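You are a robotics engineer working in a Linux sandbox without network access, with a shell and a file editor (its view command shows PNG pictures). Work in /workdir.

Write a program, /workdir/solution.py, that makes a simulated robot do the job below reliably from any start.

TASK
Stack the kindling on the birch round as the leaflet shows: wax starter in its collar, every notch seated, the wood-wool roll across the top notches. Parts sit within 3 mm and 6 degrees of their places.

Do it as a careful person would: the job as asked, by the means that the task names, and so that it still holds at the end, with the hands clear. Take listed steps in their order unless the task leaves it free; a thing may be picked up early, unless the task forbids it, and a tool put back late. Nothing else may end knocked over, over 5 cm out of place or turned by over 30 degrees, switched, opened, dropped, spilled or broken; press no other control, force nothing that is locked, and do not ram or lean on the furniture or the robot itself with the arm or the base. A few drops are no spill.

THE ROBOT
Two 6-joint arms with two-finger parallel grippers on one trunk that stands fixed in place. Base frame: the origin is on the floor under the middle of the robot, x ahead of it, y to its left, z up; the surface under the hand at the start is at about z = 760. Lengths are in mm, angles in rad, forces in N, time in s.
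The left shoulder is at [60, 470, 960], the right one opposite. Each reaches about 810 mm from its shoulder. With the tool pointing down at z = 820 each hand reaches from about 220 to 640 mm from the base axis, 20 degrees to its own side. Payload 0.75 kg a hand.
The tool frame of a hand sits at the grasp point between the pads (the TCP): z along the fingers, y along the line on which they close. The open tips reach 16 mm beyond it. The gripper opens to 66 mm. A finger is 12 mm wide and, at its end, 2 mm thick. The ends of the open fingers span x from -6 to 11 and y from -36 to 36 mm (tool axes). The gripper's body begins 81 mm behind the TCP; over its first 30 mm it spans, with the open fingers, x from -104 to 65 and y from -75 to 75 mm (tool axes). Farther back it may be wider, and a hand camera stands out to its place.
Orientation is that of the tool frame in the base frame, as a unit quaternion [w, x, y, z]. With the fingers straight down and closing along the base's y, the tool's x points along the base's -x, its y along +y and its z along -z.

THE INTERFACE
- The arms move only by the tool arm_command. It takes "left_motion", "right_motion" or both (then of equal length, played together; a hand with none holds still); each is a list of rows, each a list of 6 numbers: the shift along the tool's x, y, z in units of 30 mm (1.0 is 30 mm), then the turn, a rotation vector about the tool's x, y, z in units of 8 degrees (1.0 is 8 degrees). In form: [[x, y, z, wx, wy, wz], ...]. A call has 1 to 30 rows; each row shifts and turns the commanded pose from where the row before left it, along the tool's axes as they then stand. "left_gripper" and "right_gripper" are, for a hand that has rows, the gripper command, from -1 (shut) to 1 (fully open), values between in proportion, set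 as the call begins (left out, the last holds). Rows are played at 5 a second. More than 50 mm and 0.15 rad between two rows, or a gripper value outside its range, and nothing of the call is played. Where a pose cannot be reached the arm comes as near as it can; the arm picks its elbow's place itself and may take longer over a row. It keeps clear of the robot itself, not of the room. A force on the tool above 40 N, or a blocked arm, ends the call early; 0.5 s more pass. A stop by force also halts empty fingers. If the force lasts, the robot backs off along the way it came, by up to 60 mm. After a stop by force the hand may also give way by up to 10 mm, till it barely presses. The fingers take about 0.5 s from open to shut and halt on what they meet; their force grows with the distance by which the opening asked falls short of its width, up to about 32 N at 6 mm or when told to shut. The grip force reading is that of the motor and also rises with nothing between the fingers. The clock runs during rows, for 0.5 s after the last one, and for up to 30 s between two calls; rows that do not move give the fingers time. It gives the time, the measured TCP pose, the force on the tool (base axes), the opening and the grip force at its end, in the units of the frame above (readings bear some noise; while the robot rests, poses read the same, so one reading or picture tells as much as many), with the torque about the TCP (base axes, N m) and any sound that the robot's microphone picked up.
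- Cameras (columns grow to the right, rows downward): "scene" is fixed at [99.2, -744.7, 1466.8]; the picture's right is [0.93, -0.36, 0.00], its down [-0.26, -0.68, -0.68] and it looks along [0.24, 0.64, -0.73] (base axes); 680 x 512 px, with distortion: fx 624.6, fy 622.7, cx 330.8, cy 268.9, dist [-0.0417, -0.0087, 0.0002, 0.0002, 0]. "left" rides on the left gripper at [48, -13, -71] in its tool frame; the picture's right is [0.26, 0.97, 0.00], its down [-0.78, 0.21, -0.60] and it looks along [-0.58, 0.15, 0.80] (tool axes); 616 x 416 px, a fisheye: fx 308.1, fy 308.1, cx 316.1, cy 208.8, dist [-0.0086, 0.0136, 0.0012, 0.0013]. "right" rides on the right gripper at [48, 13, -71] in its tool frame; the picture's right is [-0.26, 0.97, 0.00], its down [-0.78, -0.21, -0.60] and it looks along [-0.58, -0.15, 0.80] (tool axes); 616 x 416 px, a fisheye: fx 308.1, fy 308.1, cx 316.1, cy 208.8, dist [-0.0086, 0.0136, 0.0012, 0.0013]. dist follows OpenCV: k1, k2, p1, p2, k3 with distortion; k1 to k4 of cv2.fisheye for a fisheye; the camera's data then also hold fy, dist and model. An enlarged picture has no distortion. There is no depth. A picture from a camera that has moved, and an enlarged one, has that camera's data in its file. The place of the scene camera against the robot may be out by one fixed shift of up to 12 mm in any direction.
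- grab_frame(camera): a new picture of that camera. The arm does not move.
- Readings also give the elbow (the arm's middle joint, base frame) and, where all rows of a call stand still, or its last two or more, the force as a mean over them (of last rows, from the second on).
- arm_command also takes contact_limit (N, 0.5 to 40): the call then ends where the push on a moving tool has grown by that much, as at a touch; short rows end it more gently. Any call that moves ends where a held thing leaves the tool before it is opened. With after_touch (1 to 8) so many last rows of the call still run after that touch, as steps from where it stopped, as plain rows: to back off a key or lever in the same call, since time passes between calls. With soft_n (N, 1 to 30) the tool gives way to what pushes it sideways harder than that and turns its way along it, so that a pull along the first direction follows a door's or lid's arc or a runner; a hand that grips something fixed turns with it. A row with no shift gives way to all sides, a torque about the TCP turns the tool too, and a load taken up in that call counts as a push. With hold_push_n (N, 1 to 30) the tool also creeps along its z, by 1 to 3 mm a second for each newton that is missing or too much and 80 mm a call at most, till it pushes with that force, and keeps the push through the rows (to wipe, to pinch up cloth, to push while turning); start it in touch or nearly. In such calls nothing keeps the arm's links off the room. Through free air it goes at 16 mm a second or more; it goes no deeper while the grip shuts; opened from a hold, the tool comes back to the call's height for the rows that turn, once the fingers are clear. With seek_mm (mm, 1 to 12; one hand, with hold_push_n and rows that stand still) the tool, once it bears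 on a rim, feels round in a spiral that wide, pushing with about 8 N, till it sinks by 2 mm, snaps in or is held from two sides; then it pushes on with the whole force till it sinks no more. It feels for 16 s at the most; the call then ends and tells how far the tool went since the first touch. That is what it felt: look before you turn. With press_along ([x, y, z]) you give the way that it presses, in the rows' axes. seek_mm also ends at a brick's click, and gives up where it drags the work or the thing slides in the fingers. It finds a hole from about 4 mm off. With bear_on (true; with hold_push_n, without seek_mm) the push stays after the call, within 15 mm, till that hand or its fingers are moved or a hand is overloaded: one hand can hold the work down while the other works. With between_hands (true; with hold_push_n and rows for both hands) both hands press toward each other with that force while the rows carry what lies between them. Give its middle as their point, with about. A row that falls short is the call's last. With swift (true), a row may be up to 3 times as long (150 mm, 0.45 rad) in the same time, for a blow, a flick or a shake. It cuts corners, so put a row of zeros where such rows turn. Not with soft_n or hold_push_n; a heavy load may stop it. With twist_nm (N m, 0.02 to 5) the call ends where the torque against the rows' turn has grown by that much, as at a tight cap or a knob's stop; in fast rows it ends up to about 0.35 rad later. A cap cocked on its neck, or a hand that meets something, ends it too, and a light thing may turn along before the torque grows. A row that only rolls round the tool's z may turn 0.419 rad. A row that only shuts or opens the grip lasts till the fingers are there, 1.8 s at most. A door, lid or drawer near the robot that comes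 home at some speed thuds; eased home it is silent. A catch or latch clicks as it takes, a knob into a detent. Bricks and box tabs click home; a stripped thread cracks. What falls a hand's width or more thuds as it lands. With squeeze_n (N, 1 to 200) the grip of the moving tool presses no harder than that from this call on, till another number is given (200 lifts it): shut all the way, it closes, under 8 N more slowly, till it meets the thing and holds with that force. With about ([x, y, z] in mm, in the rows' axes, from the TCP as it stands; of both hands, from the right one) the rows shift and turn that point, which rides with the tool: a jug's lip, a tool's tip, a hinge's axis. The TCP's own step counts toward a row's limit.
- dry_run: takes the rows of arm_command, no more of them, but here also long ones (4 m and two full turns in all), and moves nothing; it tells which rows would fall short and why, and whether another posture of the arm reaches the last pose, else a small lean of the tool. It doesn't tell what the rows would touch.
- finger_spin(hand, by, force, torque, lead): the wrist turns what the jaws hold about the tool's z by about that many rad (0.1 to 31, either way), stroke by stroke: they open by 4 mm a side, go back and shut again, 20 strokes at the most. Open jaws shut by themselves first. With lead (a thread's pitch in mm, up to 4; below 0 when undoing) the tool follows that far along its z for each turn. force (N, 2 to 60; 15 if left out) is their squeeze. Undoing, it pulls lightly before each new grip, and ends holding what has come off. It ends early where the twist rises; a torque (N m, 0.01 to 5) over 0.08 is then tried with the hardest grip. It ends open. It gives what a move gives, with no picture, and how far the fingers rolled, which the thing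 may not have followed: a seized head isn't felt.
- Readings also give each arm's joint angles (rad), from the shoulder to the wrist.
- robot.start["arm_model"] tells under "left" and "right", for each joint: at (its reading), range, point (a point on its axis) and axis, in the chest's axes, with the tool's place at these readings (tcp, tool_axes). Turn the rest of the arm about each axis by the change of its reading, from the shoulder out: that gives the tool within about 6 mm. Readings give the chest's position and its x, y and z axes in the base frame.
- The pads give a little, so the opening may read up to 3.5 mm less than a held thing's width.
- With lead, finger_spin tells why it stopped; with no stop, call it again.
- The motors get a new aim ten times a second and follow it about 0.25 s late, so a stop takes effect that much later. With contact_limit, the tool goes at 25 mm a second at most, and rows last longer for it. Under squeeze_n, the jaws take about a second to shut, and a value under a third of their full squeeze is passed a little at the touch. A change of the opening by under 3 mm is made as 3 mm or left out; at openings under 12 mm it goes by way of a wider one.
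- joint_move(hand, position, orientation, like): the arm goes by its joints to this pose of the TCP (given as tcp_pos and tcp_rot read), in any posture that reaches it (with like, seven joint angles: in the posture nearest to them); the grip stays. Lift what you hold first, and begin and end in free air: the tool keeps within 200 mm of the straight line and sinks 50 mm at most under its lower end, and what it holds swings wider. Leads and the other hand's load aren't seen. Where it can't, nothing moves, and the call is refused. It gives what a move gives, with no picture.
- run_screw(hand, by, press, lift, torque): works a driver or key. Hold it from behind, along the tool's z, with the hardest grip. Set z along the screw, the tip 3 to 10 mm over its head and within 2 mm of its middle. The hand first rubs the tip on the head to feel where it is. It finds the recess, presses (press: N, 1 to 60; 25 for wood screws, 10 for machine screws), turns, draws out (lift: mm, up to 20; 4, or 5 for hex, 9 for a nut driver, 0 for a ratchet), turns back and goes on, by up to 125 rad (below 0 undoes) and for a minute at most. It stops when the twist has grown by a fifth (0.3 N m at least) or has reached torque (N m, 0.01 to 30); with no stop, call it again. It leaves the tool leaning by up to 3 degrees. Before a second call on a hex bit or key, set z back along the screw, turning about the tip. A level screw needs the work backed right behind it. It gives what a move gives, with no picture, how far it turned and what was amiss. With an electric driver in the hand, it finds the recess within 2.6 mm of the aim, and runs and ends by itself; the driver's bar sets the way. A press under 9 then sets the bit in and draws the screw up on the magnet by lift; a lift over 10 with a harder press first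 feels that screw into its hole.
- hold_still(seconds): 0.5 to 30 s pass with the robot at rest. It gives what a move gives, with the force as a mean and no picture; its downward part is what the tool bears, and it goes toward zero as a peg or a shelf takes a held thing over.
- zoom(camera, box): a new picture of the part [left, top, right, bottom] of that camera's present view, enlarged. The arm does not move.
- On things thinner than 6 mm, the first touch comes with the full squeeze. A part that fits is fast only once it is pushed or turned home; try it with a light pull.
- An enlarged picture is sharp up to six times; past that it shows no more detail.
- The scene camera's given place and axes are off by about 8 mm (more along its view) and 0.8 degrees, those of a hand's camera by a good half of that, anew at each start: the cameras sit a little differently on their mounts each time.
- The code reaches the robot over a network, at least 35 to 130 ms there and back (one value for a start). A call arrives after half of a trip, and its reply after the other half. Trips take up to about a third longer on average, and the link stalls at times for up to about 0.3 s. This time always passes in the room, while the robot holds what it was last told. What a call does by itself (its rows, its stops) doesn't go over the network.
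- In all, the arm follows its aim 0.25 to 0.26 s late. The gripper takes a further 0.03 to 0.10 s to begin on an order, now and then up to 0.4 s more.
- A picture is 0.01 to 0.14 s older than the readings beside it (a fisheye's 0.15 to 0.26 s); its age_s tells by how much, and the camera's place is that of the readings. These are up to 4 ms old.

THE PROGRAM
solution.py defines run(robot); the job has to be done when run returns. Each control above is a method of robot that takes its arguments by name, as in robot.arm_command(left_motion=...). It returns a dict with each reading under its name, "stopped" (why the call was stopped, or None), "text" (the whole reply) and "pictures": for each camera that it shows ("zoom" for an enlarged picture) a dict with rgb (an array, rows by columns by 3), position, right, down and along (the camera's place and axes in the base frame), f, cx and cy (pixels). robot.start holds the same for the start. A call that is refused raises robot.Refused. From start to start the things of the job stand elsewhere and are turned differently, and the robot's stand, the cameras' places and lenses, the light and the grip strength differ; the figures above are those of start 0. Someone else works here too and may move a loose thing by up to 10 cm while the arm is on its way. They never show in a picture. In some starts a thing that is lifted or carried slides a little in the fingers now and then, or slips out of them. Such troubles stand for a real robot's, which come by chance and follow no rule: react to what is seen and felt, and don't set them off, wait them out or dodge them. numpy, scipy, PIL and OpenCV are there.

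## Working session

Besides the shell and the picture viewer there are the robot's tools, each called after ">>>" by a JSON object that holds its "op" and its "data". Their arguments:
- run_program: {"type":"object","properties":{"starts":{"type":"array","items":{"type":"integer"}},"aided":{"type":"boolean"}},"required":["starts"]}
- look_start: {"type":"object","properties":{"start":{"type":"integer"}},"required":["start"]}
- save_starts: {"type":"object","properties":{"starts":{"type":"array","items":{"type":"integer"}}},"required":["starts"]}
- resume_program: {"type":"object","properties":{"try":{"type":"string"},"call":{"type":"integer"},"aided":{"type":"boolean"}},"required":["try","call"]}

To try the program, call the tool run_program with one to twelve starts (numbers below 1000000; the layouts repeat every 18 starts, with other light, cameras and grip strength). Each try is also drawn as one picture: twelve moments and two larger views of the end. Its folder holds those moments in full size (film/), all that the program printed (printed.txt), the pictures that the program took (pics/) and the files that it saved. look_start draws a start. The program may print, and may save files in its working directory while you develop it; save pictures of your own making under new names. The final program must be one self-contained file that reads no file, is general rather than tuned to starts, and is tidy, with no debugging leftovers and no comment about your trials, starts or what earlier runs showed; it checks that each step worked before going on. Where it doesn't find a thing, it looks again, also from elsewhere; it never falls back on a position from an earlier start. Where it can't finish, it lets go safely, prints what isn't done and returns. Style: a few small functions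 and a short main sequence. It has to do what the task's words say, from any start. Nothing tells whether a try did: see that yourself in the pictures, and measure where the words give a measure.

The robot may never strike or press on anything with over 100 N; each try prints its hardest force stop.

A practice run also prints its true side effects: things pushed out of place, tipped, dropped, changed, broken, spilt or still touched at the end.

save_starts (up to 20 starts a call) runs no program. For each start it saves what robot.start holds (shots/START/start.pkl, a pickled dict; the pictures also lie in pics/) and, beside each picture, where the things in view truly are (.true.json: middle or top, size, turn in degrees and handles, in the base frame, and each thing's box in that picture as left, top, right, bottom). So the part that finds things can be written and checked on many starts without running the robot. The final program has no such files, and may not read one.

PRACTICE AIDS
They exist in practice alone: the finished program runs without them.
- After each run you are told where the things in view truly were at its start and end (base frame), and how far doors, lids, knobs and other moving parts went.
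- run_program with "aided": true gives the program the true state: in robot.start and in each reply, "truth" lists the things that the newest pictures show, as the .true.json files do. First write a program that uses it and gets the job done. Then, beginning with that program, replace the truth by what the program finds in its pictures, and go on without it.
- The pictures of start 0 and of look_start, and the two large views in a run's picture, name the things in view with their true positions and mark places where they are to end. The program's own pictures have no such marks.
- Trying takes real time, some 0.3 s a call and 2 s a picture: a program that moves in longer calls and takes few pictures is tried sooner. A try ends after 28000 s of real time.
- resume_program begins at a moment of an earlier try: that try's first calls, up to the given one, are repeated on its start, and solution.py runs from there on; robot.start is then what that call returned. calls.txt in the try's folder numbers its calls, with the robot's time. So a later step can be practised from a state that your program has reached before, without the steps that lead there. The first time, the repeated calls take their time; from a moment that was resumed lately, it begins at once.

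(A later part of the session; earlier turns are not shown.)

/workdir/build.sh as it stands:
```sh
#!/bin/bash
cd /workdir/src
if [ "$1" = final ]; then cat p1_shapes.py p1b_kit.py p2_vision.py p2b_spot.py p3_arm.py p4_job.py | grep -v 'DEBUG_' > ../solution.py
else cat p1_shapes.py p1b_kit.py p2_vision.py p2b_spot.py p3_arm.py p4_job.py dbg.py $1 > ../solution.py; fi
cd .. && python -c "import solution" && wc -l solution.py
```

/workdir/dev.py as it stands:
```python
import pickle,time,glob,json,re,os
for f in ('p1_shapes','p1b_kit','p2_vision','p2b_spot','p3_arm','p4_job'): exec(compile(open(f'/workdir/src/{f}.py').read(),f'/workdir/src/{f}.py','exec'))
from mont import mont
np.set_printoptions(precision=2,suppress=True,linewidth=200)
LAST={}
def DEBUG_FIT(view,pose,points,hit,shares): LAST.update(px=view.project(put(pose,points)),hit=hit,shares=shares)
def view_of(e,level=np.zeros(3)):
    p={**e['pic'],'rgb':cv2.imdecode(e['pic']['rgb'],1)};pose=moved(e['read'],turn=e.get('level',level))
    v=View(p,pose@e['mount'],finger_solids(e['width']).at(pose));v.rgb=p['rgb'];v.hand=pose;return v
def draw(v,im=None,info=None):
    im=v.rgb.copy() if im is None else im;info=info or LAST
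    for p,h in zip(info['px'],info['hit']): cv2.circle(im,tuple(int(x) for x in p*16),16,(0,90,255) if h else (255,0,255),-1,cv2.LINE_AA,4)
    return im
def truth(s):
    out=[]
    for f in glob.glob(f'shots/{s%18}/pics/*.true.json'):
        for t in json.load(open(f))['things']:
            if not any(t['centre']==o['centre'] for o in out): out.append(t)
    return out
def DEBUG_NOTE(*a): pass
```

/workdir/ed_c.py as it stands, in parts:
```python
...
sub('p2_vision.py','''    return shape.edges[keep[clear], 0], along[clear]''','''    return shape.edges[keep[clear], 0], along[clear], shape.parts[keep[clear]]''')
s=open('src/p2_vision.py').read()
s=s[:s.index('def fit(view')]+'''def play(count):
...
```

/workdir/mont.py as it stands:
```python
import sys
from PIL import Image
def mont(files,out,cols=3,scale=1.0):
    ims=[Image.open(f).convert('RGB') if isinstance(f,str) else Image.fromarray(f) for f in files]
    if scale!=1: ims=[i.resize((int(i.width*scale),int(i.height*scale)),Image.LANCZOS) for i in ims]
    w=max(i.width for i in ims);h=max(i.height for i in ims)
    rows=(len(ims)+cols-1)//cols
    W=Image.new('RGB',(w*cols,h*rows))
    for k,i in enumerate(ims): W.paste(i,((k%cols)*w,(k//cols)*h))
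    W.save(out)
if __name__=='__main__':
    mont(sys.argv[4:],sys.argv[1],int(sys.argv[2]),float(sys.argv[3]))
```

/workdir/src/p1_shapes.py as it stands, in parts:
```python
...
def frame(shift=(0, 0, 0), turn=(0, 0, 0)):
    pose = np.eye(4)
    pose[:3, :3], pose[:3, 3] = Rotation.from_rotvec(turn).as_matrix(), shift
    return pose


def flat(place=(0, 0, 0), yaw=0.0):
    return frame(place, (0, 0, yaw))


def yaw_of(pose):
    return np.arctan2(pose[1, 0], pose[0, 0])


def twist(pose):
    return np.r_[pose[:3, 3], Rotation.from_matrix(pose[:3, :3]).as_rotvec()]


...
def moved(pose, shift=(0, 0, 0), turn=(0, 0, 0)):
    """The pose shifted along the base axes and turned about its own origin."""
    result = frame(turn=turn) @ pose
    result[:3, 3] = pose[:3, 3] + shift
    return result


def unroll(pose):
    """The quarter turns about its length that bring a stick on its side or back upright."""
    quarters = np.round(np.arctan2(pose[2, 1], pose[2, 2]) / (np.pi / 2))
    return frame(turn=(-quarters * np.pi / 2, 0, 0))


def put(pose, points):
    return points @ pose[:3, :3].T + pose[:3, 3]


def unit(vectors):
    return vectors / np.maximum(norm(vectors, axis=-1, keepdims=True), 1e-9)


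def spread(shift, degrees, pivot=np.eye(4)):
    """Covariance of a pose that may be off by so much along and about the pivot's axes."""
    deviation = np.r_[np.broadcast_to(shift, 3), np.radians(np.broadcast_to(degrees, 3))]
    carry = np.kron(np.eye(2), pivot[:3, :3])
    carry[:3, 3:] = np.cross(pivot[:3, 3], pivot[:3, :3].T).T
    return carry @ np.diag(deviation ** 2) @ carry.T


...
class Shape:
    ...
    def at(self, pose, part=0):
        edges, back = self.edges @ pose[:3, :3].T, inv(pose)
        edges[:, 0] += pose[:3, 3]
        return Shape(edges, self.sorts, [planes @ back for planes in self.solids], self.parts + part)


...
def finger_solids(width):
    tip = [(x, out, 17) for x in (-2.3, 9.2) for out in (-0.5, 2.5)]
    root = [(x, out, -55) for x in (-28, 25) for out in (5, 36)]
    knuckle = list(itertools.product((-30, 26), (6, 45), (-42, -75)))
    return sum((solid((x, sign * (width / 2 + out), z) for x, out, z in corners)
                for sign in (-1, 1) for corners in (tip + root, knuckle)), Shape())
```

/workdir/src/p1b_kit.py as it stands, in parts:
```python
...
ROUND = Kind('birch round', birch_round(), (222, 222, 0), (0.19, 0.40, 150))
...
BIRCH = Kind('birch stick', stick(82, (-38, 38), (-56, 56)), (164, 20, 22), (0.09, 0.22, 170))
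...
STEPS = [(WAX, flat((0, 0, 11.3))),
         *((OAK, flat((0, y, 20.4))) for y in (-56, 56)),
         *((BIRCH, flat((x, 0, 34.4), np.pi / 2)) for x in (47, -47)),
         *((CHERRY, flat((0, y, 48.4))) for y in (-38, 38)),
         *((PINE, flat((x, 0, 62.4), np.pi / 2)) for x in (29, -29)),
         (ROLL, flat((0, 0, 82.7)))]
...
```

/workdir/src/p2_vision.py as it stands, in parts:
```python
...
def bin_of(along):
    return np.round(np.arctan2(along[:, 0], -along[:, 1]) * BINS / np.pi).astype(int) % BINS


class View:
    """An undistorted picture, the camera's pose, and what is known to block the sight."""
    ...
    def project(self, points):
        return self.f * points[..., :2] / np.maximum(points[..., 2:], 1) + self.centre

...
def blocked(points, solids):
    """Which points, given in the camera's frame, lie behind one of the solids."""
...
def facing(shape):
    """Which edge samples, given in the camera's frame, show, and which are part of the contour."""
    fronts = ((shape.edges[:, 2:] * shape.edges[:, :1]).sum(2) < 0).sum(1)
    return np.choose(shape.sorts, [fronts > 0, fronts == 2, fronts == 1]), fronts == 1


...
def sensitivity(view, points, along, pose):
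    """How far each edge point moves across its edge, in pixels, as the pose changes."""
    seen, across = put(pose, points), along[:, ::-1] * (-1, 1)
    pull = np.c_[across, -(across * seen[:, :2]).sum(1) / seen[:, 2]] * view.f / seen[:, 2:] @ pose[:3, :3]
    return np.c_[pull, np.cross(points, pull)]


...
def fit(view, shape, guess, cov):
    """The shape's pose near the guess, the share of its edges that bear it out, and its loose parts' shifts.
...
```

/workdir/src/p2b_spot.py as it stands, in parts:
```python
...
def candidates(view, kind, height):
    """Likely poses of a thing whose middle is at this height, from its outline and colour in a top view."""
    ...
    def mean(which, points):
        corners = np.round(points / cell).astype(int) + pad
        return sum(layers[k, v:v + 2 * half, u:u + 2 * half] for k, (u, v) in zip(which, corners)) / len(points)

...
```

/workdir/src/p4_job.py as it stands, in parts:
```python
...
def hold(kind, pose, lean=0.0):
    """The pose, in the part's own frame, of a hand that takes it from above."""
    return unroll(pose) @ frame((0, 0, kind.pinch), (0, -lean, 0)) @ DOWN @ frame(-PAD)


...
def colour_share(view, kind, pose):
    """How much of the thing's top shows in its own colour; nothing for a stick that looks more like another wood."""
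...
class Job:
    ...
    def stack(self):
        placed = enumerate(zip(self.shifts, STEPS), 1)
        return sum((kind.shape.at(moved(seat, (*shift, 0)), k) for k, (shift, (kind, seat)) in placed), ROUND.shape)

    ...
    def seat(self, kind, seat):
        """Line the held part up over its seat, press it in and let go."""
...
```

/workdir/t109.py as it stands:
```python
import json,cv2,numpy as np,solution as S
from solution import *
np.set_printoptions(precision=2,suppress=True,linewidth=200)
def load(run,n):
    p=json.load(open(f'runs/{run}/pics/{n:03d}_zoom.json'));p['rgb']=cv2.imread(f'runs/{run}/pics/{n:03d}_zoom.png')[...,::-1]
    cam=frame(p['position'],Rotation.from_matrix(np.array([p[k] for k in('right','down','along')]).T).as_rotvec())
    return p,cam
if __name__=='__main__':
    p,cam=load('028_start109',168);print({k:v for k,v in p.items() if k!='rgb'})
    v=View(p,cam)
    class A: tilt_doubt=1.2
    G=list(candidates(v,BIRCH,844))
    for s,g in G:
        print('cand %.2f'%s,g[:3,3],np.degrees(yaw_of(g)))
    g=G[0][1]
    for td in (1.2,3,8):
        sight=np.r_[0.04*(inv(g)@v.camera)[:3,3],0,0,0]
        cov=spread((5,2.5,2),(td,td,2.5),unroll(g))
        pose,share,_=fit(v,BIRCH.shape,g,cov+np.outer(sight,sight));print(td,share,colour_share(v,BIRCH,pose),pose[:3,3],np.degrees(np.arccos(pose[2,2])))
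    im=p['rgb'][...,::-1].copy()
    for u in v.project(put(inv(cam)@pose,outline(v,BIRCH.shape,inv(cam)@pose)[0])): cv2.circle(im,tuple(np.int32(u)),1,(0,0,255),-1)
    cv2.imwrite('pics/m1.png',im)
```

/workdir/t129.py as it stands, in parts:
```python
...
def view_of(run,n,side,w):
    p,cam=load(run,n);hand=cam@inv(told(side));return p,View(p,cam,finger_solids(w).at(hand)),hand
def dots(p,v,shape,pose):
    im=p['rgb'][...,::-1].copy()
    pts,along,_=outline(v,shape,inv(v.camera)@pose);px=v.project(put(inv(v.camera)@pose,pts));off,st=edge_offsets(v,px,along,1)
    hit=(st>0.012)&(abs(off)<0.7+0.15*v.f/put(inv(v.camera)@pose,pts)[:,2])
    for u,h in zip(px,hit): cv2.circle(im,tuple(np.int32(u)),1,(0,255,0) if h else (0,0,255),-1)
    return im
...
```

View /workdir/pics/m1.png

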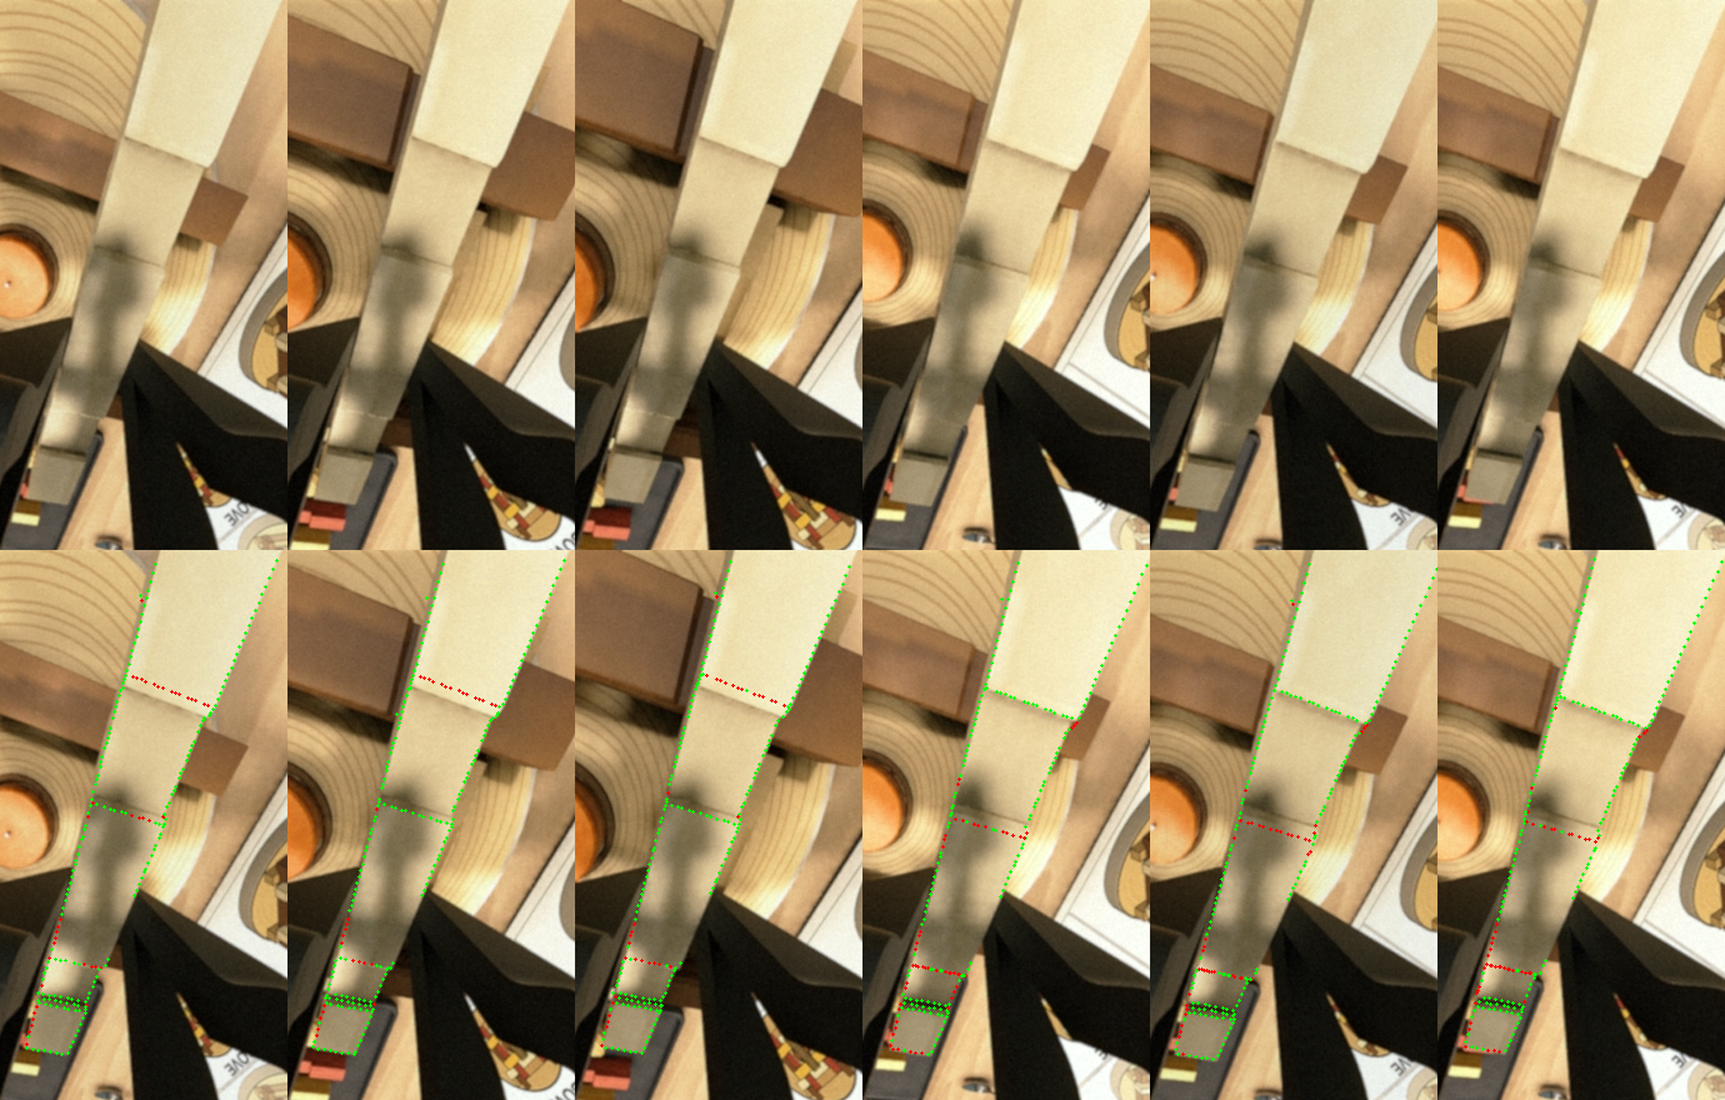

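```bash
cd /workdir && ls runs/*/log.pkl | tr '\n' ' '; nproc; cat tcol.py; grep -l stackset t*.py mkset.py; grep -n "merge" -r t*.py | head; python - <<'E'
import pickle
L=pickle.load(open(sorted(__import__('glob').glob('runs/02[0-9]*/log.pkl'))[-1],'rb'));print(len(L),L[10].keys())
S=pickle.load(open('stackset.pkl','rb'));print(len(S),type(S[0]),S[0].keys() if isinstance(S[0],dict) else len(S[0]))
E
```

```text
runs/005_start0/log.pkl runs/005_start13/log.pkl runs/006_start0/log.pkl runs/006_start4/log.pkl runs/007_start0/log.pkl runs/007_start13/log.pkl runs/008_start0/log.pkl runs/008_start4/log.pkl runs/009_start0/log.pkl runs/009_start4/log.pkl runs/010_start0/log.pkl runs/010_start13/log.pkl runs/011_start0/log.pkl runs/011_start1/log.pkl runs/011_start13/log.pkl runs/011_start3/log.pkl runs/013_start0/log.pkl runs/013_start11/log.pkl runs/013_start2/log.pkl runs/013_start4/log.pkl runs/013_start5/log.pkl runs/013_start6/log.pkl runs/014_start0/log.pkl runs/014_start10/log.pkl runs/014_start11/log.pkl runs/014_start14/log.pkl runs/014_start15/log.pkl runs/014_start7/log.pkl runs/016_start0/log.pkl runs/016_start10/log.pkl runs/016_start26/log.pkl runs/016_start27/log.pkl runs/016_start30/log.pkl runs/016_start34/log.pkl runs/017_start0/log.pkl runs/018_start10/log.pkl runs/018_start26/log.pkl runs/018_start27/log.pkl runs/018_start30/log.pkl runs/018_start34/log.pkl runs/018_start35/log.pkl runs/019_start21/log.pkl runs/019_start29/log.pkl runs/020_start19/log.pkl runs/020_start20/log.pkl runs/020_start23/log.pkl runs/020_start32/log.pkl runs/021_start0/log.pkl runs/022_start20/log.pkl runs/023_start19/log.pkl runs/024_start19/log.pkl runs/025_start19/log.pkl runs/029_start109/log.pkl runs/030_start109/log.pkl runs/037_start127/log.pkl runs/037_start129/log.pkl runs/037_start19/log.pkl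 runs/038_start127/log.pkl runs/038_start129/log.pkl runs/038_start19/log.pkl 2
from t113 import *
import glob,re,collections
KS={'oak':OAK,'birch stick':BIRCH,'cherry':CHERRY,'pine':PINE}
def shares(view,kind,pose):
    pts=colour_points(kind)[0];seen=put(inv(view.camera)@pose@unroll(pose),np.c_[pts,np.full(len(pts),0.4*kind.size[2])]);px=view.project(seen)
    shows=(px>0).all(1)&(px<view.size).all(1)&~blocked(seen,view.hidden.at(inv(view.camera)).solids);c=view.sample(px[:,None])[:,0]
    return np.array([np.mean(shows*likeness(c,k)) for k in STICKS])
class V(View):
    def __init__(s,picture,camera,hidden):
        s.image=cv2.GaussianBlur(picture['rgb'].astype(np.float32),(0,0),.7);s.f,s.centre=picture['f'],np.array([picture['cx'],picture['cy']]);s.size=np.array(s.image.shape[1::-1]);s.camera,s.hidden=camera,hidden
R=collections.defaultdict(list)
for d in sorted(glob.glob('runs/01[3-9]*/notes.txt')+glob.glob('runs/0[23]*/notes.txt')):
    L=pickle.load(open(d[:-9]+'log.pkl','rb'));best={}
    for l in open(d):
        m=re.match(r't\d+ c\d+ p(\d+) recognise (.*) (\d) (\S+) (\S+) \[(\S+) (\S+) (\S+) yaw (\S+) tilt (\S+)\]',l)
        if m and 'stick' in m[2]:
            v=[float(x) for x in m.groups()[2:]];r=v[1]+.3*min(v[2],.5)-.05*(v[0]+(v[7]>45))
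            if v[2]>.1 and r>best.get(int(m[1]),(0.78,))[0]: best[int(m[1])]=(r,m[2],np.array(v[3:6]))
    for p,(r,name,xyz) in best.items():
        e=L[p]
        if not e['truth'] or e['mount'] is None: continue
        key=[k for k in KS if name.startswith(k)][0];kind=KS[key];f=min(e['fits'],key=lambda f:norm(f['pose'][:3,3]-xyz))
        hand=moved(e['read'],turn=e['level']);v=V({**e['pic'],'rgb':cv2.imdecode(e['pic']['rgb'],1)},hand@e['mount'],finger_solids(e['width']).at(hand))
        T=[t for t in e['truth'] if key in t['name'] and t.get('centre')];t=min(T,key=lambda t:norm(t['centre'][:2]-xyz[:2])) if T else None
        s=shares(v,kind,f['pose']);i=STICKS.index(kind)
        R[key,bool(t and norm(t['centre'][:2]-xyz[:2])<25)].append((round(s[i]/np.delete(s,i).max(),2),round(s[i],2),round(r,2),int(xyz[2]-t['centre'][2]) if t else 0,d[5:-10],p))
for k,W in sorted(R.items()):
    print(k,len(W),'dz',np.percentile([w[3] for w in W],[0,2,50,98,100]))
    for w in sorted(W)[:4]: print('    ',*w)
for n in (108,111,113,126):
    p,cam=load('031_start114',n);hand=cam@inv(told('right'));v=View(p,cam,finger_solids(66).at(hand));out=[];kind=OAK
    for askew,(s,g),roll in itertools.product((0,1),list(candidates(v,kind,776)),np.pi/2*np.arange(4)):
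        g=g@frame(turn=(roll,0,0));sight=np.r_[(0.04+0.06*askew)*(inv(g)@v.camera)[:3,3],0,0,0]
        cov=spread((5,2.5,2),(1.2+7*askew,1.2+5*askew,2.5+askew),unroll(g));pose,share,_=fit(v,kind.shape,g,cov+np.outer(sight,sight));c=colour_share(v,kind,pose)
        if c>0.1: out.append((share+0.3*min(c,.5)-0.05*(askew+(roll>0)),share,*pose[:3,3],*shares(v,kind,pose)))
    print(n,np.array(max(out)))
t20.py
t21.py
t25.py
t21.py:17:    merge = (abs((along[a] * along[b]).sum(1)) > 0.95) & (apart > 0.4) & (apart < 2.5)
t21.py:18:    clear = contour | ~np.isin(np.arange(len(keep)), np.r_[a[merge], b[merge]])
83 dict_keys(['side', 'pic', 'read', 'level', 'mount', 'width', 'fits', 'truth', 't', 'call', 'F'])
10 <class 'list'> 30
```

```bash
cd /workdir && cat t21.py | cut -c1-260; cat t20.py | cut -c1-260 | head -30; grep -m8 -E "held|STEP" runs/020_start20/notes.txt
```

```text
from dev import *
import sys
from scipy.linalg import block_diag
def outline2(view, shape, pose):
    seen = shape.at(pose)
    points, (shows, contour) = seen.edges[:, 0], facing(seen)
    pixels = view.project(points)
    step = view.project(points + seen.edges[:, 1]) - pixels
    length = norm(step, axis=1)
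    inside = (points[:, 2] > 20) & (pixels > 6).all(1) & (pixels < view.size - 7).all(1)
    keep = np.flatnonzero(shows & inside & (length > 0.25))
    keep = keep[np.diff(np.cumsum(length[keep]) // 5, prepend=-1) > 0]
    keep = keep[~blocked(points[keep], seen.solids + view.hidden.at(inv(view.camera)).solids)]
    pixels, along, contour = pixels[keep], unit(step[keep]), contour[keep]
    a, b = cKDTree(pixels).query_pairs(4, output_type='ndarray').T
    apart = abs(((pixels[b] - pixels[a]) * along[a, ::-1] * (-1, 1)).sum(1))
    merge = (abs((along[a] * along[b]).sum(1)) > 0.95) & (apart > 0.4) & (apart < 2.5)
    clear = contour | ~np.isin(np.arange(len(keep)), np.r_[a[merge], b[merge]])
    return shape.edges[keep[clear], 0], along[clear], shape.parts[keep[clear]]
def stack_of(slack):
    s=ROUND.shape
    for k,(o,(kind,seat)) in enumerate(zip(slack,STEPS)): s=s+kind.shape.at(flat((*o[:2],0))@seat@flat(yaw=o[2]),k+1)
    return s
def joint(view,guess,slack,sc,si,sy,stages=((3,2.5,2,1.5),(1.2,1,1)),centre=0):
    n=len(slack);tiers=(np.arange(n)+1)//2
    play=np.kron(np.minimum.outer(tiers,tiers)*sc**2+si**2*np.eye(n),np.diag([1,1,0]))+np.kron(np.eye(n),np.diag([0,0,np.radians(sy)**2]))
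    prior=inv(block_diag(spread(2,1),play)) if n else inv(spread(2,1))
    guess=inv(view.camera)@guess;pose=guess;s0=slack*centre;mid=np.array([s[:2,3] for _,s in STEPS])
    for stage in stages:
        points,along,parts=outline2(view,stack_of(slack),pose)
        member=(parts[:,None]==np.arange(1,n+1))
        for reach in stage:
            offset,strength=edge_offsets(view,view.project(put(pose,points)),along,reach)
            slopes=sensitivity(view,points,along,pose)
            arm=points[:,:2]-np.r_[[[0,0]],mid][parts]
            own=np.c_[slopes[:,:2],arm[:,0]*slopes[:,1]-arm[:,1]*slopes[:,0]]
            slopes=np.c_[slopes,(member[:,:,None]*own[:,None]).reshape(len(points),-1)];step=np.zeros(6+3*n)
            for _ in range(3):
                weight=0.5/(1+(0.02/(strength+1e-6))**2)/(1+(2*(offset-slopes@step)/reach)**2)
                step=np.linalg.solve(slopes.T*weight@slopes+prior,slopes.T@(weight*offset)-prior@np.r_[twist(inv(guess)@pose),(slack-s0).ravel()])
            pose=pose@frame(step[:3],step[3:6]);d=step[6:].reshape(n,3);slack=slack+d
            dd=member@d;points=points+np.c_[dd[:,0]-dd[:,2]*arm[:,1],dd[:,1]+dd[:,2]*arm[:,0],0*arm[:,0]]
    hit=(strength>0.012)&(abs(offset-slopes@step)<0.7+0.15*view.f/put(pose,points)[:,2])
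    LAST.update(px=view.project(put(pose,points)),hit=hit)
    return view.camera@pose,slack,hit.mean()
D=pickle.load(open('stackset.pkl','rb'))
for seq in D:
    for s in seq: s['v']=view_of(s['e']);s['v'].distances=None;s['fing']=s['v'].hidden
def evaluate(name,**k):
    R=[]
    for seq in D:
        slack=np.zeros((0,3));rows=[]
        for s in seq:
            j,v=s['j'],s['v'];kind,seat=STEPS[j];base=s['base']
            if abs(yaw_of(base))>1.6: base=base@flat(yaw=np.pi)
            v.hidden=s['fing']+kind.shape.at(s['part'])
            h=0
            if k:
                if s['ph']=='check':
                    v.hidden=s['fing'];o=(inv(base)@s['part'])[:2,3]-seat[:2,3]
                    base,slack,h=joint(v,base,np.r_[slack[:j],[[*o,0]]],**k)
                else: base,slack,h=joint(v,base,slack[:j],**k)
            m=(inv(base)@s['part'])[:3,3]-seat[:3,3]
            if k and s['ph']=='check': m[:2]=slack[j,:2]
            sg=np.array([1,1 if s['e']['side']=='left' else -1])
            rows.append((j,['hover','contact','check'].index(s['ph']),*((m-s['tr'][j])[:2]*sg),h))
        R.append(np.array(rows))
    A=np.concatenate(R);out=[]
    for grp in ((0,),(1,2),(3,4),(5,6),(7,8),(9,)):
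        a=A[np.isin(A[:,0],grp)];out.append('%4.1f %4.1f (%.2f %.2f)'%(*np.nanmean(a[:,2:4],0),*np.nanstd(a[:,2:4],0)))
    print(name.ljust(16),' | '.join(out),'rms',[round(float(np.sqrt(np.nanmean(A[(A[:,1]==ph)&(A[:,0]>2),2:4]**2))),2) for ph in range(3)],'max %.1f hit %.2f'%(np.nanmax(abs(A[:,2:4])),A[:,4].mean()),flush=True)
    return R
if __name__=='__main__':
    evaluate('logged')
    evaluate('rigid',sc=.01,si=.01,sy=.01)
    evaluate('.3 .3 .3',sc=.3,si=.3,sy=.3)
    evaluate('.6 .5 .5',sc=.6,si=.5,sy=.5)
    evaluate('.6 .5 0',sc=.6,si=.5,sy=.01)
    evaluate('1 1 1',sc=1,si=1,sy=1)
from dev import *
import sys
from scipy.linalg import block_diag
NM={WAX:'wax',OAK:'oak',BIRCH:'birch stick',CHERRY:'cherry',PINE:'pine',ROLL:'roll'}
def trueoff(T,j):
    R=[t for t in T if t['name']=='birch round'][0];a=np.radians((R['yaw']+180)%180-90);B=flat((*R['centre'][:2],ROUND_TOP),a);k,s=STEPS[j]
    c=[(inv(B)@np.r_[t['centre'],1])[:3]-s[:3,3] for t in T if NM[k] in t['name']];o=min(c,key=lambda d:norm(d[:2])) if c else np.full(3,np.nan)
    return o if norm(o[:2])<12 else np.full(3,np.nan)
def episodes(run):
    """(picture index, step, phase)"""
    N=open(f'runs/{run}/notes.txt').read().split('\n');j=-1;out={}
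    for n in N:
        w=n.split()
        if len(w)<4: continue
        p=int(w[2][1:])
        if w[3]=='STEP': j+=1
        if w[3]=='misfit' and p not in out: out[p]=(j,'hover')
        if w[3]=='landed': out[p]=(j,'contact')
        if w[3]=='check': out[p]=(j,'check')
    return out
if __name__=='__main__':
    D=[]
    for run in sys.argv[1:]:
        L=pickle.load(open(f'runs/{run}/log.pkl','rb'));E=episodes(run);seq=[]
        for p,(j,ph) in sorted(E.items()):
            e=L[p]
            try: tr=np.array([trueoff(e['truth'],k) for k in range(j+1)])
            except Exception: continue
            f=e['fits'];base,part=(f[0]['pose'],f[-1]['pose']) if ph=='check' else (f[-1]['pose'],f[-2]['pose'])
            seq.append(dict(run=run,p=p,j=j,ph=ph,tr=tr,base=base,part=part,e={k:e[k] for k in e if k not in('truth','fits')}))
t33 c15 p5 STEP wax starter
t58 c29 p9 held 0.94 [-1.0 0.1 1.6 -0.1 0.1 0.0]
t62 c32 p10 held 0.96 [0.0 -0.0 -0.0 0.0 -0.0 0.0]
t63 c34 p11 held 0.98 [-0.1 -0.0 0.0 0.2 -0.2 0.0]
t66 c37 p12 STEP oak stick
t88 c49 p15 held 0.94 [-0.8 0.1 -4.3 0.2 0.7 0.2]
t117 c66 p18 held 0.95 [-0.4 0.1 -0.1 0.7 0.4 -0.1]
t121 c69 p19 held 0.96 [0.0 0.0 0.1 0.3 -0.1 0.0]
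```

```bash
cd /workdir && cat dev.py | head -30 | cut -c1-200; cat > t130.py <<'E'
from t129 import *
import sys
MODE=[0]
def outline(view, shape, pose):
    seen = shape.at(pose)
    points, (shows, contour) = seen.edges[:, 0], facing(seen)
    pixels = view.project(points)
    step = view.project(points + seen.edges[:, 1]) - pixels
    length = norm(step, axis=1)
    inside = (points[:, 2] > 20) & (pixels > 6).all(1) & (pixels < view.size - 7).all(1)
    keep = np.flatnonzero(shows & inside & (length > 0.25))
    keep = keep[np.diff(np.cumsum(length[keep]) // 5, prepend=-1) > 0]
    keep = keep[~blocked(points[keep], seen.solids + view.hidden.at(inv(view.camera)).solids)]
    pixels, along, contour = pixels[keep], unit(step[keep]), contour[keep]
    a, b = cKDTree(pixels).query_pairs(4, output_type='ndarray').T
    apart = abs(((pixels[b] - pixels[a]) * along[a, ::-1] * (-1, 1)).sum(1))
    merge = (abs((along[a] * along[b]).sum(1)) > 0.95) & (apart > 0.4) & (apart < 2.5)
    if MODE[0] == 1: merge &= contour[a] | contour[b]
    if MODE[0] == 2: merge &= contour[a] | contour[b] | (apart > 1.5)
    clear = contour | ~np.isin(np.arange(len(keep)), np.r_[a[merge], b[merge]])
    return shape.edges[keep[clear], 0], along[clear], shape.parts[keep[clear]]
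S.outline=outline
if __name__=='__main__':
    rng=np.random.default_rng(1);held=inv(hold(BIRCH,np.eye(4)))
    for n in (187,190,199,219,239,258):
        p,v,hand=view_of('033_start129',n,'left',19);ref=fit(v,BIRCH.shape,hand@held,spread(5,3))[0]
        starts=[ref@frame(rng.normal(size=3)*(1.5,.3,1),rng.normal(size=3)*.008) for _ in range(5)]
        for m in (0,1,2):
            MODE[0]=m;R=[fit(v,BIRCH.shape,g,spread((2.5,.8,1.75),(1.5,2,1),inv(g)@hand)) for g in starts]
            print(n,m,' '.join('%.2f(%.1f)'%(r[1],(inv(ref)@r[0])[0,3]) for r in R))
        MODE[0]=0
E
python t130.py
```

```text
import pickle,time,glob,json,re,os
for f in ('p1_shapes','p1b_kit','p2_vision','p2b_spot','p3_arm','p4_job'): exec(compile(open(f'/workdir/src/{f}.py').read(),f'/workdir/src/{f}.py','exec'))
from mont import mont
np.set_printoptions(precision=2,suppress=True,linewidth=200)
LAST={}
def DEBUG_FIT(view,pose,points,hit,shares): LAST.update(px=view.project(put(pose,points)),hit=hit,shares=shares)
def view_of(e,level=np.zeros(3)):
    p={**e['pic'],'rgb':cv2.imdecode(e['pic']['rgb'],1)};pose=moved(e['read'],turn=e.get('level',level))
    v=View(p,pose@e['mount'],finger_solids(e['width']).at(pose));v.rgb=p['rgb'];v.hand=pose;return v
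def draw(v,im=None,info=None):
    im=v.rgb.copy() if im is None else im;info=info or LAST
    for p,h in zip(info['px'],info['hit']): cv2.circle(im,tuple(int(x) for x in p*16),16,(0,90,255) if h else (255,0,255),-1,cv2.LINE_AA,4)
    return im
def truth(s):
    out=[]
    for f in glob.glob(f'shots/{s%18}/pics/*.true.json'):
        for t in json.load(open(f))['things']:
            if not any(t['centre']==o['centre'] for o in out): out.append(t)
    return out
def DEBUG_NOTE(*a): pass
187 0 0.82(-0.0) 0.81(-0.0) 0.81(-0.0) 0.80(-0.0) 0.41(-1.5)
187 1 0.77(-1.6) 0.78(-1.6) 0.79(-1.6) 0.78(-1.6) 0.78(-1.6)
187 2 0.58(-1.4) 0.62(-1.4) 0.75(0.0) 0.63(-1.4) 0.59(-1.4)
190 0 0.84(-0.0) 0.83(-0.0) 0.62(-1.5) 0.65(-1.5) 0.81(0.0)
190 1 0.84(-1.6) 0.84(-1.6) 0.85(-1.6) 0.85(-1.6) 0.84(-1.6)
190 2 0.71(-1.6) 0.77(-1.6) 0.76(-1.7) 0.75(-1.6) 0.74(-1.7)
199 0 0.82(-0.0) 0.81(-0.0) 0.64(-1.6) 0.66(-1.6) 0.81(-0.0)
199 1 0.78(-1.6) 0.79(-1.6) 0.82(-1.6) 0.80(-1.6) 0.83(-1.6)
199 2 0.75(-1.6) 0.72(-1.6) 0.72(-1.6) 0.76(-1.6) 0.72(-1.6)
219 0 0.76(0.0) 0.76(-0.0) 0.77(-0.0) 0.75(-0.0) 0.76(-0.0)
219 1 0.75(-1.6) 0.76(-1.6) 0.75(-1.5) 0.76(-1.6) 0.76(-1.6)
219 2 0.61(-1.5) 0.67(-1.5) 0.59(-1.5) 0.60(-1.5) 0.62(-1.5)
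239 0 0.81(0.0) 0.80(-0.0) 0.39(-1.6) 0.82(0.0) 0.81(0.0)
239 1 0.72(-1.6) 0.70(-1.6) 0.72(-1.6) 0.72(-1.6) 0.72(-1.6)
239 2 0.67(-1.5) 0.69(-1.6) 0.68(-1.6) 0.59(-1.5) 0.62(-1.5)
258 0 0.79(-0.0) 0.79(-0.0) 0.78(-0.0) 0.79(-0.0) 0.81(-0.0)
258 1 0.81(-1.5) 0.83(-1.5) 0.81(-1.5) 0.82(-1.5) 0.81(-1.5)
258 2 0.71(-0.0) 0.82(-1.5) 0.82(-1.5) 0.82(-1.5) 0.81(-1.5)
```

```bash
cd /workdir && cat > t131.py <<'E'
from t130 import *
import collections
from multiprocessing import Pool
D=pickle.load(open('stackset.pkl','rb'))
def job(s):
    e=s['e'];p={**e['pic'],'rgb':cv2.imdecode(e['pic']['rgb'],1)};hand=moved(e['read'],turn=e['level']);fing=finger_solids(e['width']).at(hand)
    v=View(p,hand@e['mount'],fing);j=s['j'];kind,seat=STEPS[j];base=s['base'];rng=np.random.default_rng(s['p'])
    if abs(yaw_of(base))>1.6: base=base@flat(yaw=np.pi)
    tr=np.nan_to_num(s['tr']);stack=sum((k.shape.at(moved(st,(*tr[i,:2],0)),i+1) for i,(k,st) in enumerate(STEPS[:j])),ROUND.shape)
    g=s['part']@frame(rng.normal(size=3)*(1,.3,.7),rng.normal(size=3)*.005);b=base@frame(rng.normal(size=3)*.7);out=[]
    for m in (0,1):
        MODE[0]=m;v.hidden=fing+kind.shape.at(s['part']);B,sb,_=fit(v,stack,b,spread(1.2,.5,inv(b)@hand)+spread(.5,.2))
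        if s['ph']=='check': v.hidden=fing+stack.at(B);P,sp,_=fit(v,kind.shape,B@seat,spread((1.5,1.5,.03),(.03,.03,1.5)))
        else: v.hidden=fing;P,sp,_=fit(v,kind.shape,g,spread((2.5,.8,1.75),(1.5,2,1),inv(g)@hand))
        out.append([*((inv(B)@P)[:3,3]-seat[:3,3]-s['tr'][j]),sb,sp])
    return STEPS[j][0].name[:5],s['ph']=='check',np.array(out)
if __name__=='__main__':
    with Pool(2) as pool: R=pool.map(job,[s for seq in D for s in seq])
    G=collections.defaultdict(list)
    for k,c,o in R: G[k,c].append(o)
    for key,O in G.items():
        O=np.array(O)
        print(key,len(O),*['| m%d rms %s max %.1f stack %.2f/%.2f part %.2f/%.2f'%(m,np.sqrt(np.nanmean(O[:,m,:3]**2,0)),np.nanmax(abs(O[:,m,:2])),np.median(O[:,m,3]),O[:,m,3].min(),np.median(O[:,m,4]),O[:,m,4].min()) for m in (0,1)])
E
OMP_NUM_THREADS=1 timeout 550 python t131.py
```

```text
('wax s', False) 28 | m0 rms [0.9  0.63 0.56] max 3.3 stack 0.89/0.67 part 0.88/0.78 | m1 rms [0.9  0.6  0.62] max 3.3 stack 0.89/0.65 part 0.88/0.79
('wax s', True) 10 | m0 rms [0.34 0.5  0.1 ] max 1.0 stack 0.89/0.83 part 0.88/0.83 | m1 rms [0.35 0.48 0.1 ] max 0.9 stack 0.89/0.81 part 0.88/0.83
('oak s', False) 40 | m0 rms [0.58 0.58 0.89] max 1.5 stack 0.88/0.79 part 0.96/0.89 | m1 rms [0.58 0.57 0.92] max 1.5 stack 0.88/0.75 part 0.96/0.87
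('oak s', True) 20 | m0 rms [0.47 0.45 0.  ] max 1.0 stack 0.86/0.76 part 0.93/0.80 | m1 rms [0.47 0.47 0.  ] max 1.0 stack 0.86/0.76 part 0.94/0.78
('birch', False) 44 | m0 rms [0.47 0.66 0.74] max 1.6 stack 0.89/0.80 part 0.96/0.91 | m1 rms [0.46 0.66 0.74] max 1.7 stack 0.89/0.81 part 0.95/0.91
('birch', True) 20 | m0 rms [0.44 0.4  0.  ] max 1.0 stack 0.86/0.81 part 0.96/0.89 | m1 rms [0.44 0.42 0.  ] max 1.2 stack 0.86/0.81 part 0.94/0.88
('cherr', False) 44 | m0 rms [0.47 0.49 0.51] max 1.2 stack 0.89/0.80 part 0.96/0.82 | m1 rms [0.48 0.5  0.5 ] max 1.2 stack 0.88/0.82 part 0.96/0.82
('cherr', True) 20 | m0 rms [0.4  0.44 0.  ] max 1.0 stack 0.88/0.81 part 0.95/0.74 | m1 rms [0.38 0.44 0.  ] max 1.0 stack 0.87/0.81 part 0.95/0.76
('pine ', False) 40 | m0 rms [0.43 0.67 0.68] max 1.4 stack 0.91/0.84 part 0.96/0.83 | m1 rms [0.42 0.67 0.7 ] max 1.5 stack 0.91/0.84 part 0.96/0.83
('pine ', True) 20 | m0 rms [0.45 0.53 0.  ] max 1.0 stack 0.89/0.81 part 0.96/0.88 | m1 rms [0.44 0.54 0.  ] max 1.0 stack 0.87/0.82 part 0.96/0.87
('wood-', False) 22 | m0 rms [0.44 0.59 0.87] max 1.3 stack 0.86/0.78 part 0.89/0.77 | m1 rms [0.44 0.6  0.87] max 1.3 stack 0.87/0.78 part 0.89/0.77
('wood-', True) 10 | m0 rms [0.28 0.59 0.3 ] max 1.2 stack 0.87/0.78 part 0.92/0.82 | m1 rms [0.28 0.57 0.3 ] max 1.2 stack 0.86/0.79 part 0.92/0.82
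```

```bash
cd /workdir && python - <<'E'
import re
s=open('src/p2_vision.py').read()
old="""    merge = (abs((along[a] * along[b]).sum(1)) > 0.95) & (apart > 0.4) & (apart < 2.5)
    clear = contour | ~np.isin(np.arange(len(keep)), np.r_[a[merge], b[merge]])
"""
new="""    merge = (abs((along[a] * along[b]).sum(1)) > 0.95) & (apart > 0.4) & (apart < 2.5) & (contour[a] | contour[b])
    clear = contour | ~np.isin(np.arange(len(keep)), np.r_[a[merge], b[merge]])
"""
assert old in s;open('src/p2_vision.py','w').write(s.replace(old,new))
E
./build.sh final; cat > t132.py <<'E'
from t113 import *
import glob,os
for run in sorted(glob.glob('runs/0[23]*_start1[0-2][0-9]')):
    if not os.path.exists(run+'/pics/005_zoom.json'): continue
    out=[]
    for f in sorted(glob.glob(run+'/pics/*_zoom.json')):
        p=json.load(open(f));x,y,z=p['position']
        if x<200 and abs(y)<200 and p['along'][1]*y<0:
            im=cv2.imread(f[:-4]+'png');out.append('%s:%d:%.0f'%(os.path.basename(f)[:3],z-844,100*(im[60:420,250:480].min(2)>215).mean()))
    print(run[5:],' '.join(o for o in out if int(o.split(':')[2])>=1), len(out))
E
python t132.py
```

```text
980 solution.py
026_start100  12
027_start101  12
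027_start102 146:121:5 155:145:7 158:108:15 12
027_start103 212:146:1 216:107:1 9
027_start104 160:121:1 172:108:2 12
027_start105 163:126:1 172:147:1 12
028_start106 154:113:3 12
028_start107 153:151:3 156:114:5 15
028_start108  12
028_start109 250:96:1 10
028_start110  12
028_start111  15
029_start109  12
030_start109  15
031_start112 169:150:1 12
031_start113 148:107:10 261:108:1 9
031_start114  11
031_start115 150:110:3 12
031_start116 177:105:1 9
031_start117  12
032_start118 064:123:1 159:123:3 168:149:2 171:110:6 12
032_start119 176:110:1 12
032_start120  12
032_start121  9
032_start122 175:123:2 184:149:2 188:108:6 12
032_start123 184:106:1 12
033_start124 176:111:1 12
033_start125 074:150:1 201:150:11 204:112:10 272:146:1 275:112:1 336:151:1 426:149:1 15
033_start126 177:107:1 12
033_start127  0
033_start128 236:108:2 12
033_start129 105:147:1 109:108:1 144:123:11 154:148:13 156:144:10 160:119:9 163:155:8 165:157:9 357:148:13 359:145:10 392:150:13 394:144:10 397:122:10 400:156:11 402:158:10 406:124:14 409:158:12 411:160:10 443:152:12 446:122:9 485:151:1 553:148:5 555:143:6 615:145:5 617:141:5 649:148:5 651:142:7 684:146:6 686:142:6 33
037_start127  0
037_start129  0
038_start127  0
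038_start129  0
```

```bash
cd /workdir && cat > t133.py <<'E'
from t129 import *
import glob,sys,functools
from multiprocessing import Pool
OLD=S.rough_fit
def make(power,tone=None):
    def rough_fit(view, points, along, guess, cov):
        rng = np.random.default_rng(0)
        some = rng.permutation(len(points))[:220]
        points, along, root = points[some], along[some], np.linalg.cholesky(cov)
        weight = ((along @ along.T) ** 8).sum(1) ** -power
        weight /= weight.sum()
        def rating(draws, blur):
            steps = draws @ root.T
            turns = guess[:3, :3] @ Rotation.from_rotvec(steps[:, 3:]).as_matrix()
            seen = points @ turns.transpose(0, 2, 1) + put(guess, steps[:, :3])[:, None]
            u, v = np.clip(view.project(seen) + 0.5, 0, view.size - 1).astype(int).transpose(2, 0, 1)
            closeness = 1 / (1 + (view.distances[bin_of(along), v, u] / blur) ** 2)
            return closeness @ weight - 0.002 * (draws ** 2).sum(1)
        slopes = sensitivity(view, points, along, guess) @ root
        stiffness, axes = np.linalg.eigh(slopes.T @ slopes / len(slopes))
        draws = 1.2 * rng.normal(size=(4800, 6))
        for blur, count in ((5, 120), (4, 100), (3, 60), (2.5, 40), (2, 25), (1.5, 12)):
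            best = draws[np.argsort(-rating(draws, blur))[:count]]
            jitter = rng.normal(size=(1200, 6)) / np.sqrt(stiffness / (0.45 * blur) ** 2 + 4) @ axes.T
            draws = np.r_[best, best[np.arange(1200) % count] + jitter]
        return guess @ frame(*np.split(root @ draws[np.argmax(rating(draws, 1.5))], 2))
    return rough_fit
SET={'033_start129':(154,156,163,165,357,359,392,394,400,402,409,411,443),'033_start125':(201,),'027_start102':(155,),'028_start107':(153,),'032_start118':(168,),'032_start122':(184,)}
def job(a):
    run,n=a;p,cam=load(run,n);side='left' if p['along'][1]<0 else 'right';p,v,hand=view_of(run,n,side,66);out=[]
    for power in (0,0.5,1):
        S.rough_fit=make(power);row=[]
        for h in (842,850):
            G=[g for _,g in candidates(v,BIRCH,h) if g[0,3]<160][:1] or [flat((120,0,h),np.pi/2)];g=G[0]
            sight=np.r_[0.04*(inv(g)@v.camera)[:3,3],0,0,0]
            pose,share,_=fit(v,BIRCH.shape,g,spread((5,2.5,2),(1.2,1.2,2.5),unroll(g))+np.outer(sight,sight));row.append('%.2f y%3.0f z%.0f'%(share,pose[1,3],pose[2,3]))
        out.append('  '.join(row))
    return f'{run[-3:]} {n} '+' | '.join(out)+' c%.2f'%colour_share(v,BIRCH,pose)
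if __name__=='__main__':
    with Pool(2) as pool: print('\n'.join(pool.map(job,[(r,n) for r in SET for n in SET[r]])))
E
OMP_NUM_THREADS=1 python t133.py
```

```text
129 154 0.78 y -0 z856  0.78 y -0 z856 | 0.77 y -0 z856  0.77 y -0 z856 | 0.77 y -0 z856  0.78 y -0 z856 c0.32
129 156 0.71 y -2 z854  0.62 y -2 z854 | 0.49 y -0 z856  0.47 y  0 z856 | 0.72 y -2 z854  0.52 y -1 z855 c0.24
129 163 0.67 y -0 z857  0.51 y  1 z857 | 0.62 y -0 z857  0.56 y  1 z857 | 0.74 y -4 z851  0.55 y  1 z857 c0.35
129 165 0.72 y  0 z857  0.74 y  0 z857 | 0.73 y  0 z857  0.74 y  1 z857 | 0.77 y  1 z857  0.76 y  1 z857 c0.27
129 357 0.72 y -0 z856  0.74 y -0 z856 | 0.74 y -0 z856  0.73 y -0 z856 | 0.73 y -0 z856  0.74 y -0 z856 c0.28
129 359 0.77 y  0 z856  0.66 y  0 z856 | 0.67 y  0 z856  0.65 y  0 z856 | 0.68 y  0 z856  0.64 y  0 z856 c0.30
129 392 0.70 y  0 z856  0.70 y  0 z857 | 0.70 y  0 z857  0.70 y  0 z857 | 0.72 y  0 z856  0.72 y -2 z855 c0.26
129 394 0.72 y  1 z856  0.70 y  1 z857 | 0.72 y  1 z856  0.70 y  1 z857 | 0.70 y  1 z856  0.70 y  1 z857 c0.24
129 400 0.73 y -1 z856  0.72 y -1 z856 | 0.71 y -1 z856  0.72 y -1 z856 | 0.72 y -1 z856  0.70 y -1 z856 c0.34
129 402 0.71 y  0 z857  0.72 y  2 z858 | 0.68 y  0 z857  0.72 y  2 z858 | 0.72 y  0 z857  0.63 y -2 z856 c0.28
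129 409 0.63 y -0 z857  0.71 y -0 z857 | 0.65 y -0 z857  0.72 y -0 z857 | 0.74 y -4 z851  0.66 y -0 z857 c0.33
129 411 0.66 y  1 z857  0.67 y  1 z857 | 0.67 y  1 z857  0.66 y  1 z857 | 0.58 y  0 z857  0.65 y  1 z857 c0.30
129 443 0.78 y -1 z855  0.77 y -1 z855 | 0.77 y -1 z855  0.77 y -1 z855 | 0.78 y -1 z855  0.76 y -1 z855 c0.34
125 201 0.89 y -1 z841  0.89 y -1 z841 | 0.89 y -1 z841  0.89 y -1 z841 | 0.89 y -1 z841  0.89 y -1 z841 c0.38
102 155 0.91 y-12 z843  0.91 y-12 z843 | 0.90 y-12 z843  0.91 y-12 z843 | 0.90 y-12 z843  0.91 y-12 z843 c0.54
107 153 0.97 y -4 z839  0.98 y -4 z839 | 0.97 y -4 z839  0.98 y -4 z839 | 0.97 y -4 z839  0.98 y -4 z839 c0.62
118 168 0.96 y 10 z842  0.98 y 10 z842 | 0.98 y 10 z842  0.98 y 10 z842 | 0.98 y 10 z842  0.98 y 10 z842 c0.82
122 184 0.98 y  6 z842  0.98 y  6 z842 | 0.98 y  6 z842  0.98 y  6 z842 | 0.98 y  6 z842  0.98 y  6 z842 c0.74
```

```bash
cd /workdir && cat > t134.py <<'E'
from t129 import *
ims=[]
for n in (154,163,392):
    p,v,hand=view_of('033_start129',n,'left',66)
    g=next(candidates(v,BIRCH,850))[1];sight=np.r_[0.04*(inv(g)@v.camera)[:3,3],0,0,0]
    a,sa,_=fit(v,BIRCH.shape,g,spread((5,2.5,2),(1.2,1.2,2.5),unroll(g))+np.outer(sight,sight))
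    g=a.copy();g[:3,3]=(a[0,3]+1,-3.8,850.5);b,sb,_=fit(v,BIRCH.shape,g,spread(1,1))
    print(n,sa,a[:3,3],np.degrees(twist(inv(flat(yaw=yaw_of(a)))@a)[3:]),sb,b[:3,3],np.degrees(twist(inv(flat(yaw=yaw_of(b)))@b)[3:]))
    edges=(v.distances.min(0)==0).astype(np.uint8)[...,None].repeat(3,2)*255
    for im in (dots(p,v,BIRCH.shape,a),dots(p,v,BIRCH.shape,b),edges): ims.append(im[80:430,260:390])
cv2.imwrite('pics/m1.png',cv2.resize(np.hstack(ims),None,fx=1.6,fy=1.6,interpolation=cv2.INTER_CUBIC))
E
python t134.py
```

```text
154 0.7761904761904762 [118.6   -0.36 856.06] [-0.42  0.34  0.  ] 0.7336448598130841 [119.17  -4.06 851.29] [-0.68 -1.36 -0.01]
163 0.5116667696953365 [117.     1.15 857.34] [-0.14  0.37  0.  ] 0.7405660377358491 [117.96  -3.99 851.05] [-0.55 -1.29 -0.01]
392 0.7011848087215546 [118.58   0.06 856.52] [-0.31  0.39  0.  ] 0.642512077294686 [119.11  -3.7  851.68] [-0.47 -1.09 -0.  ]
```

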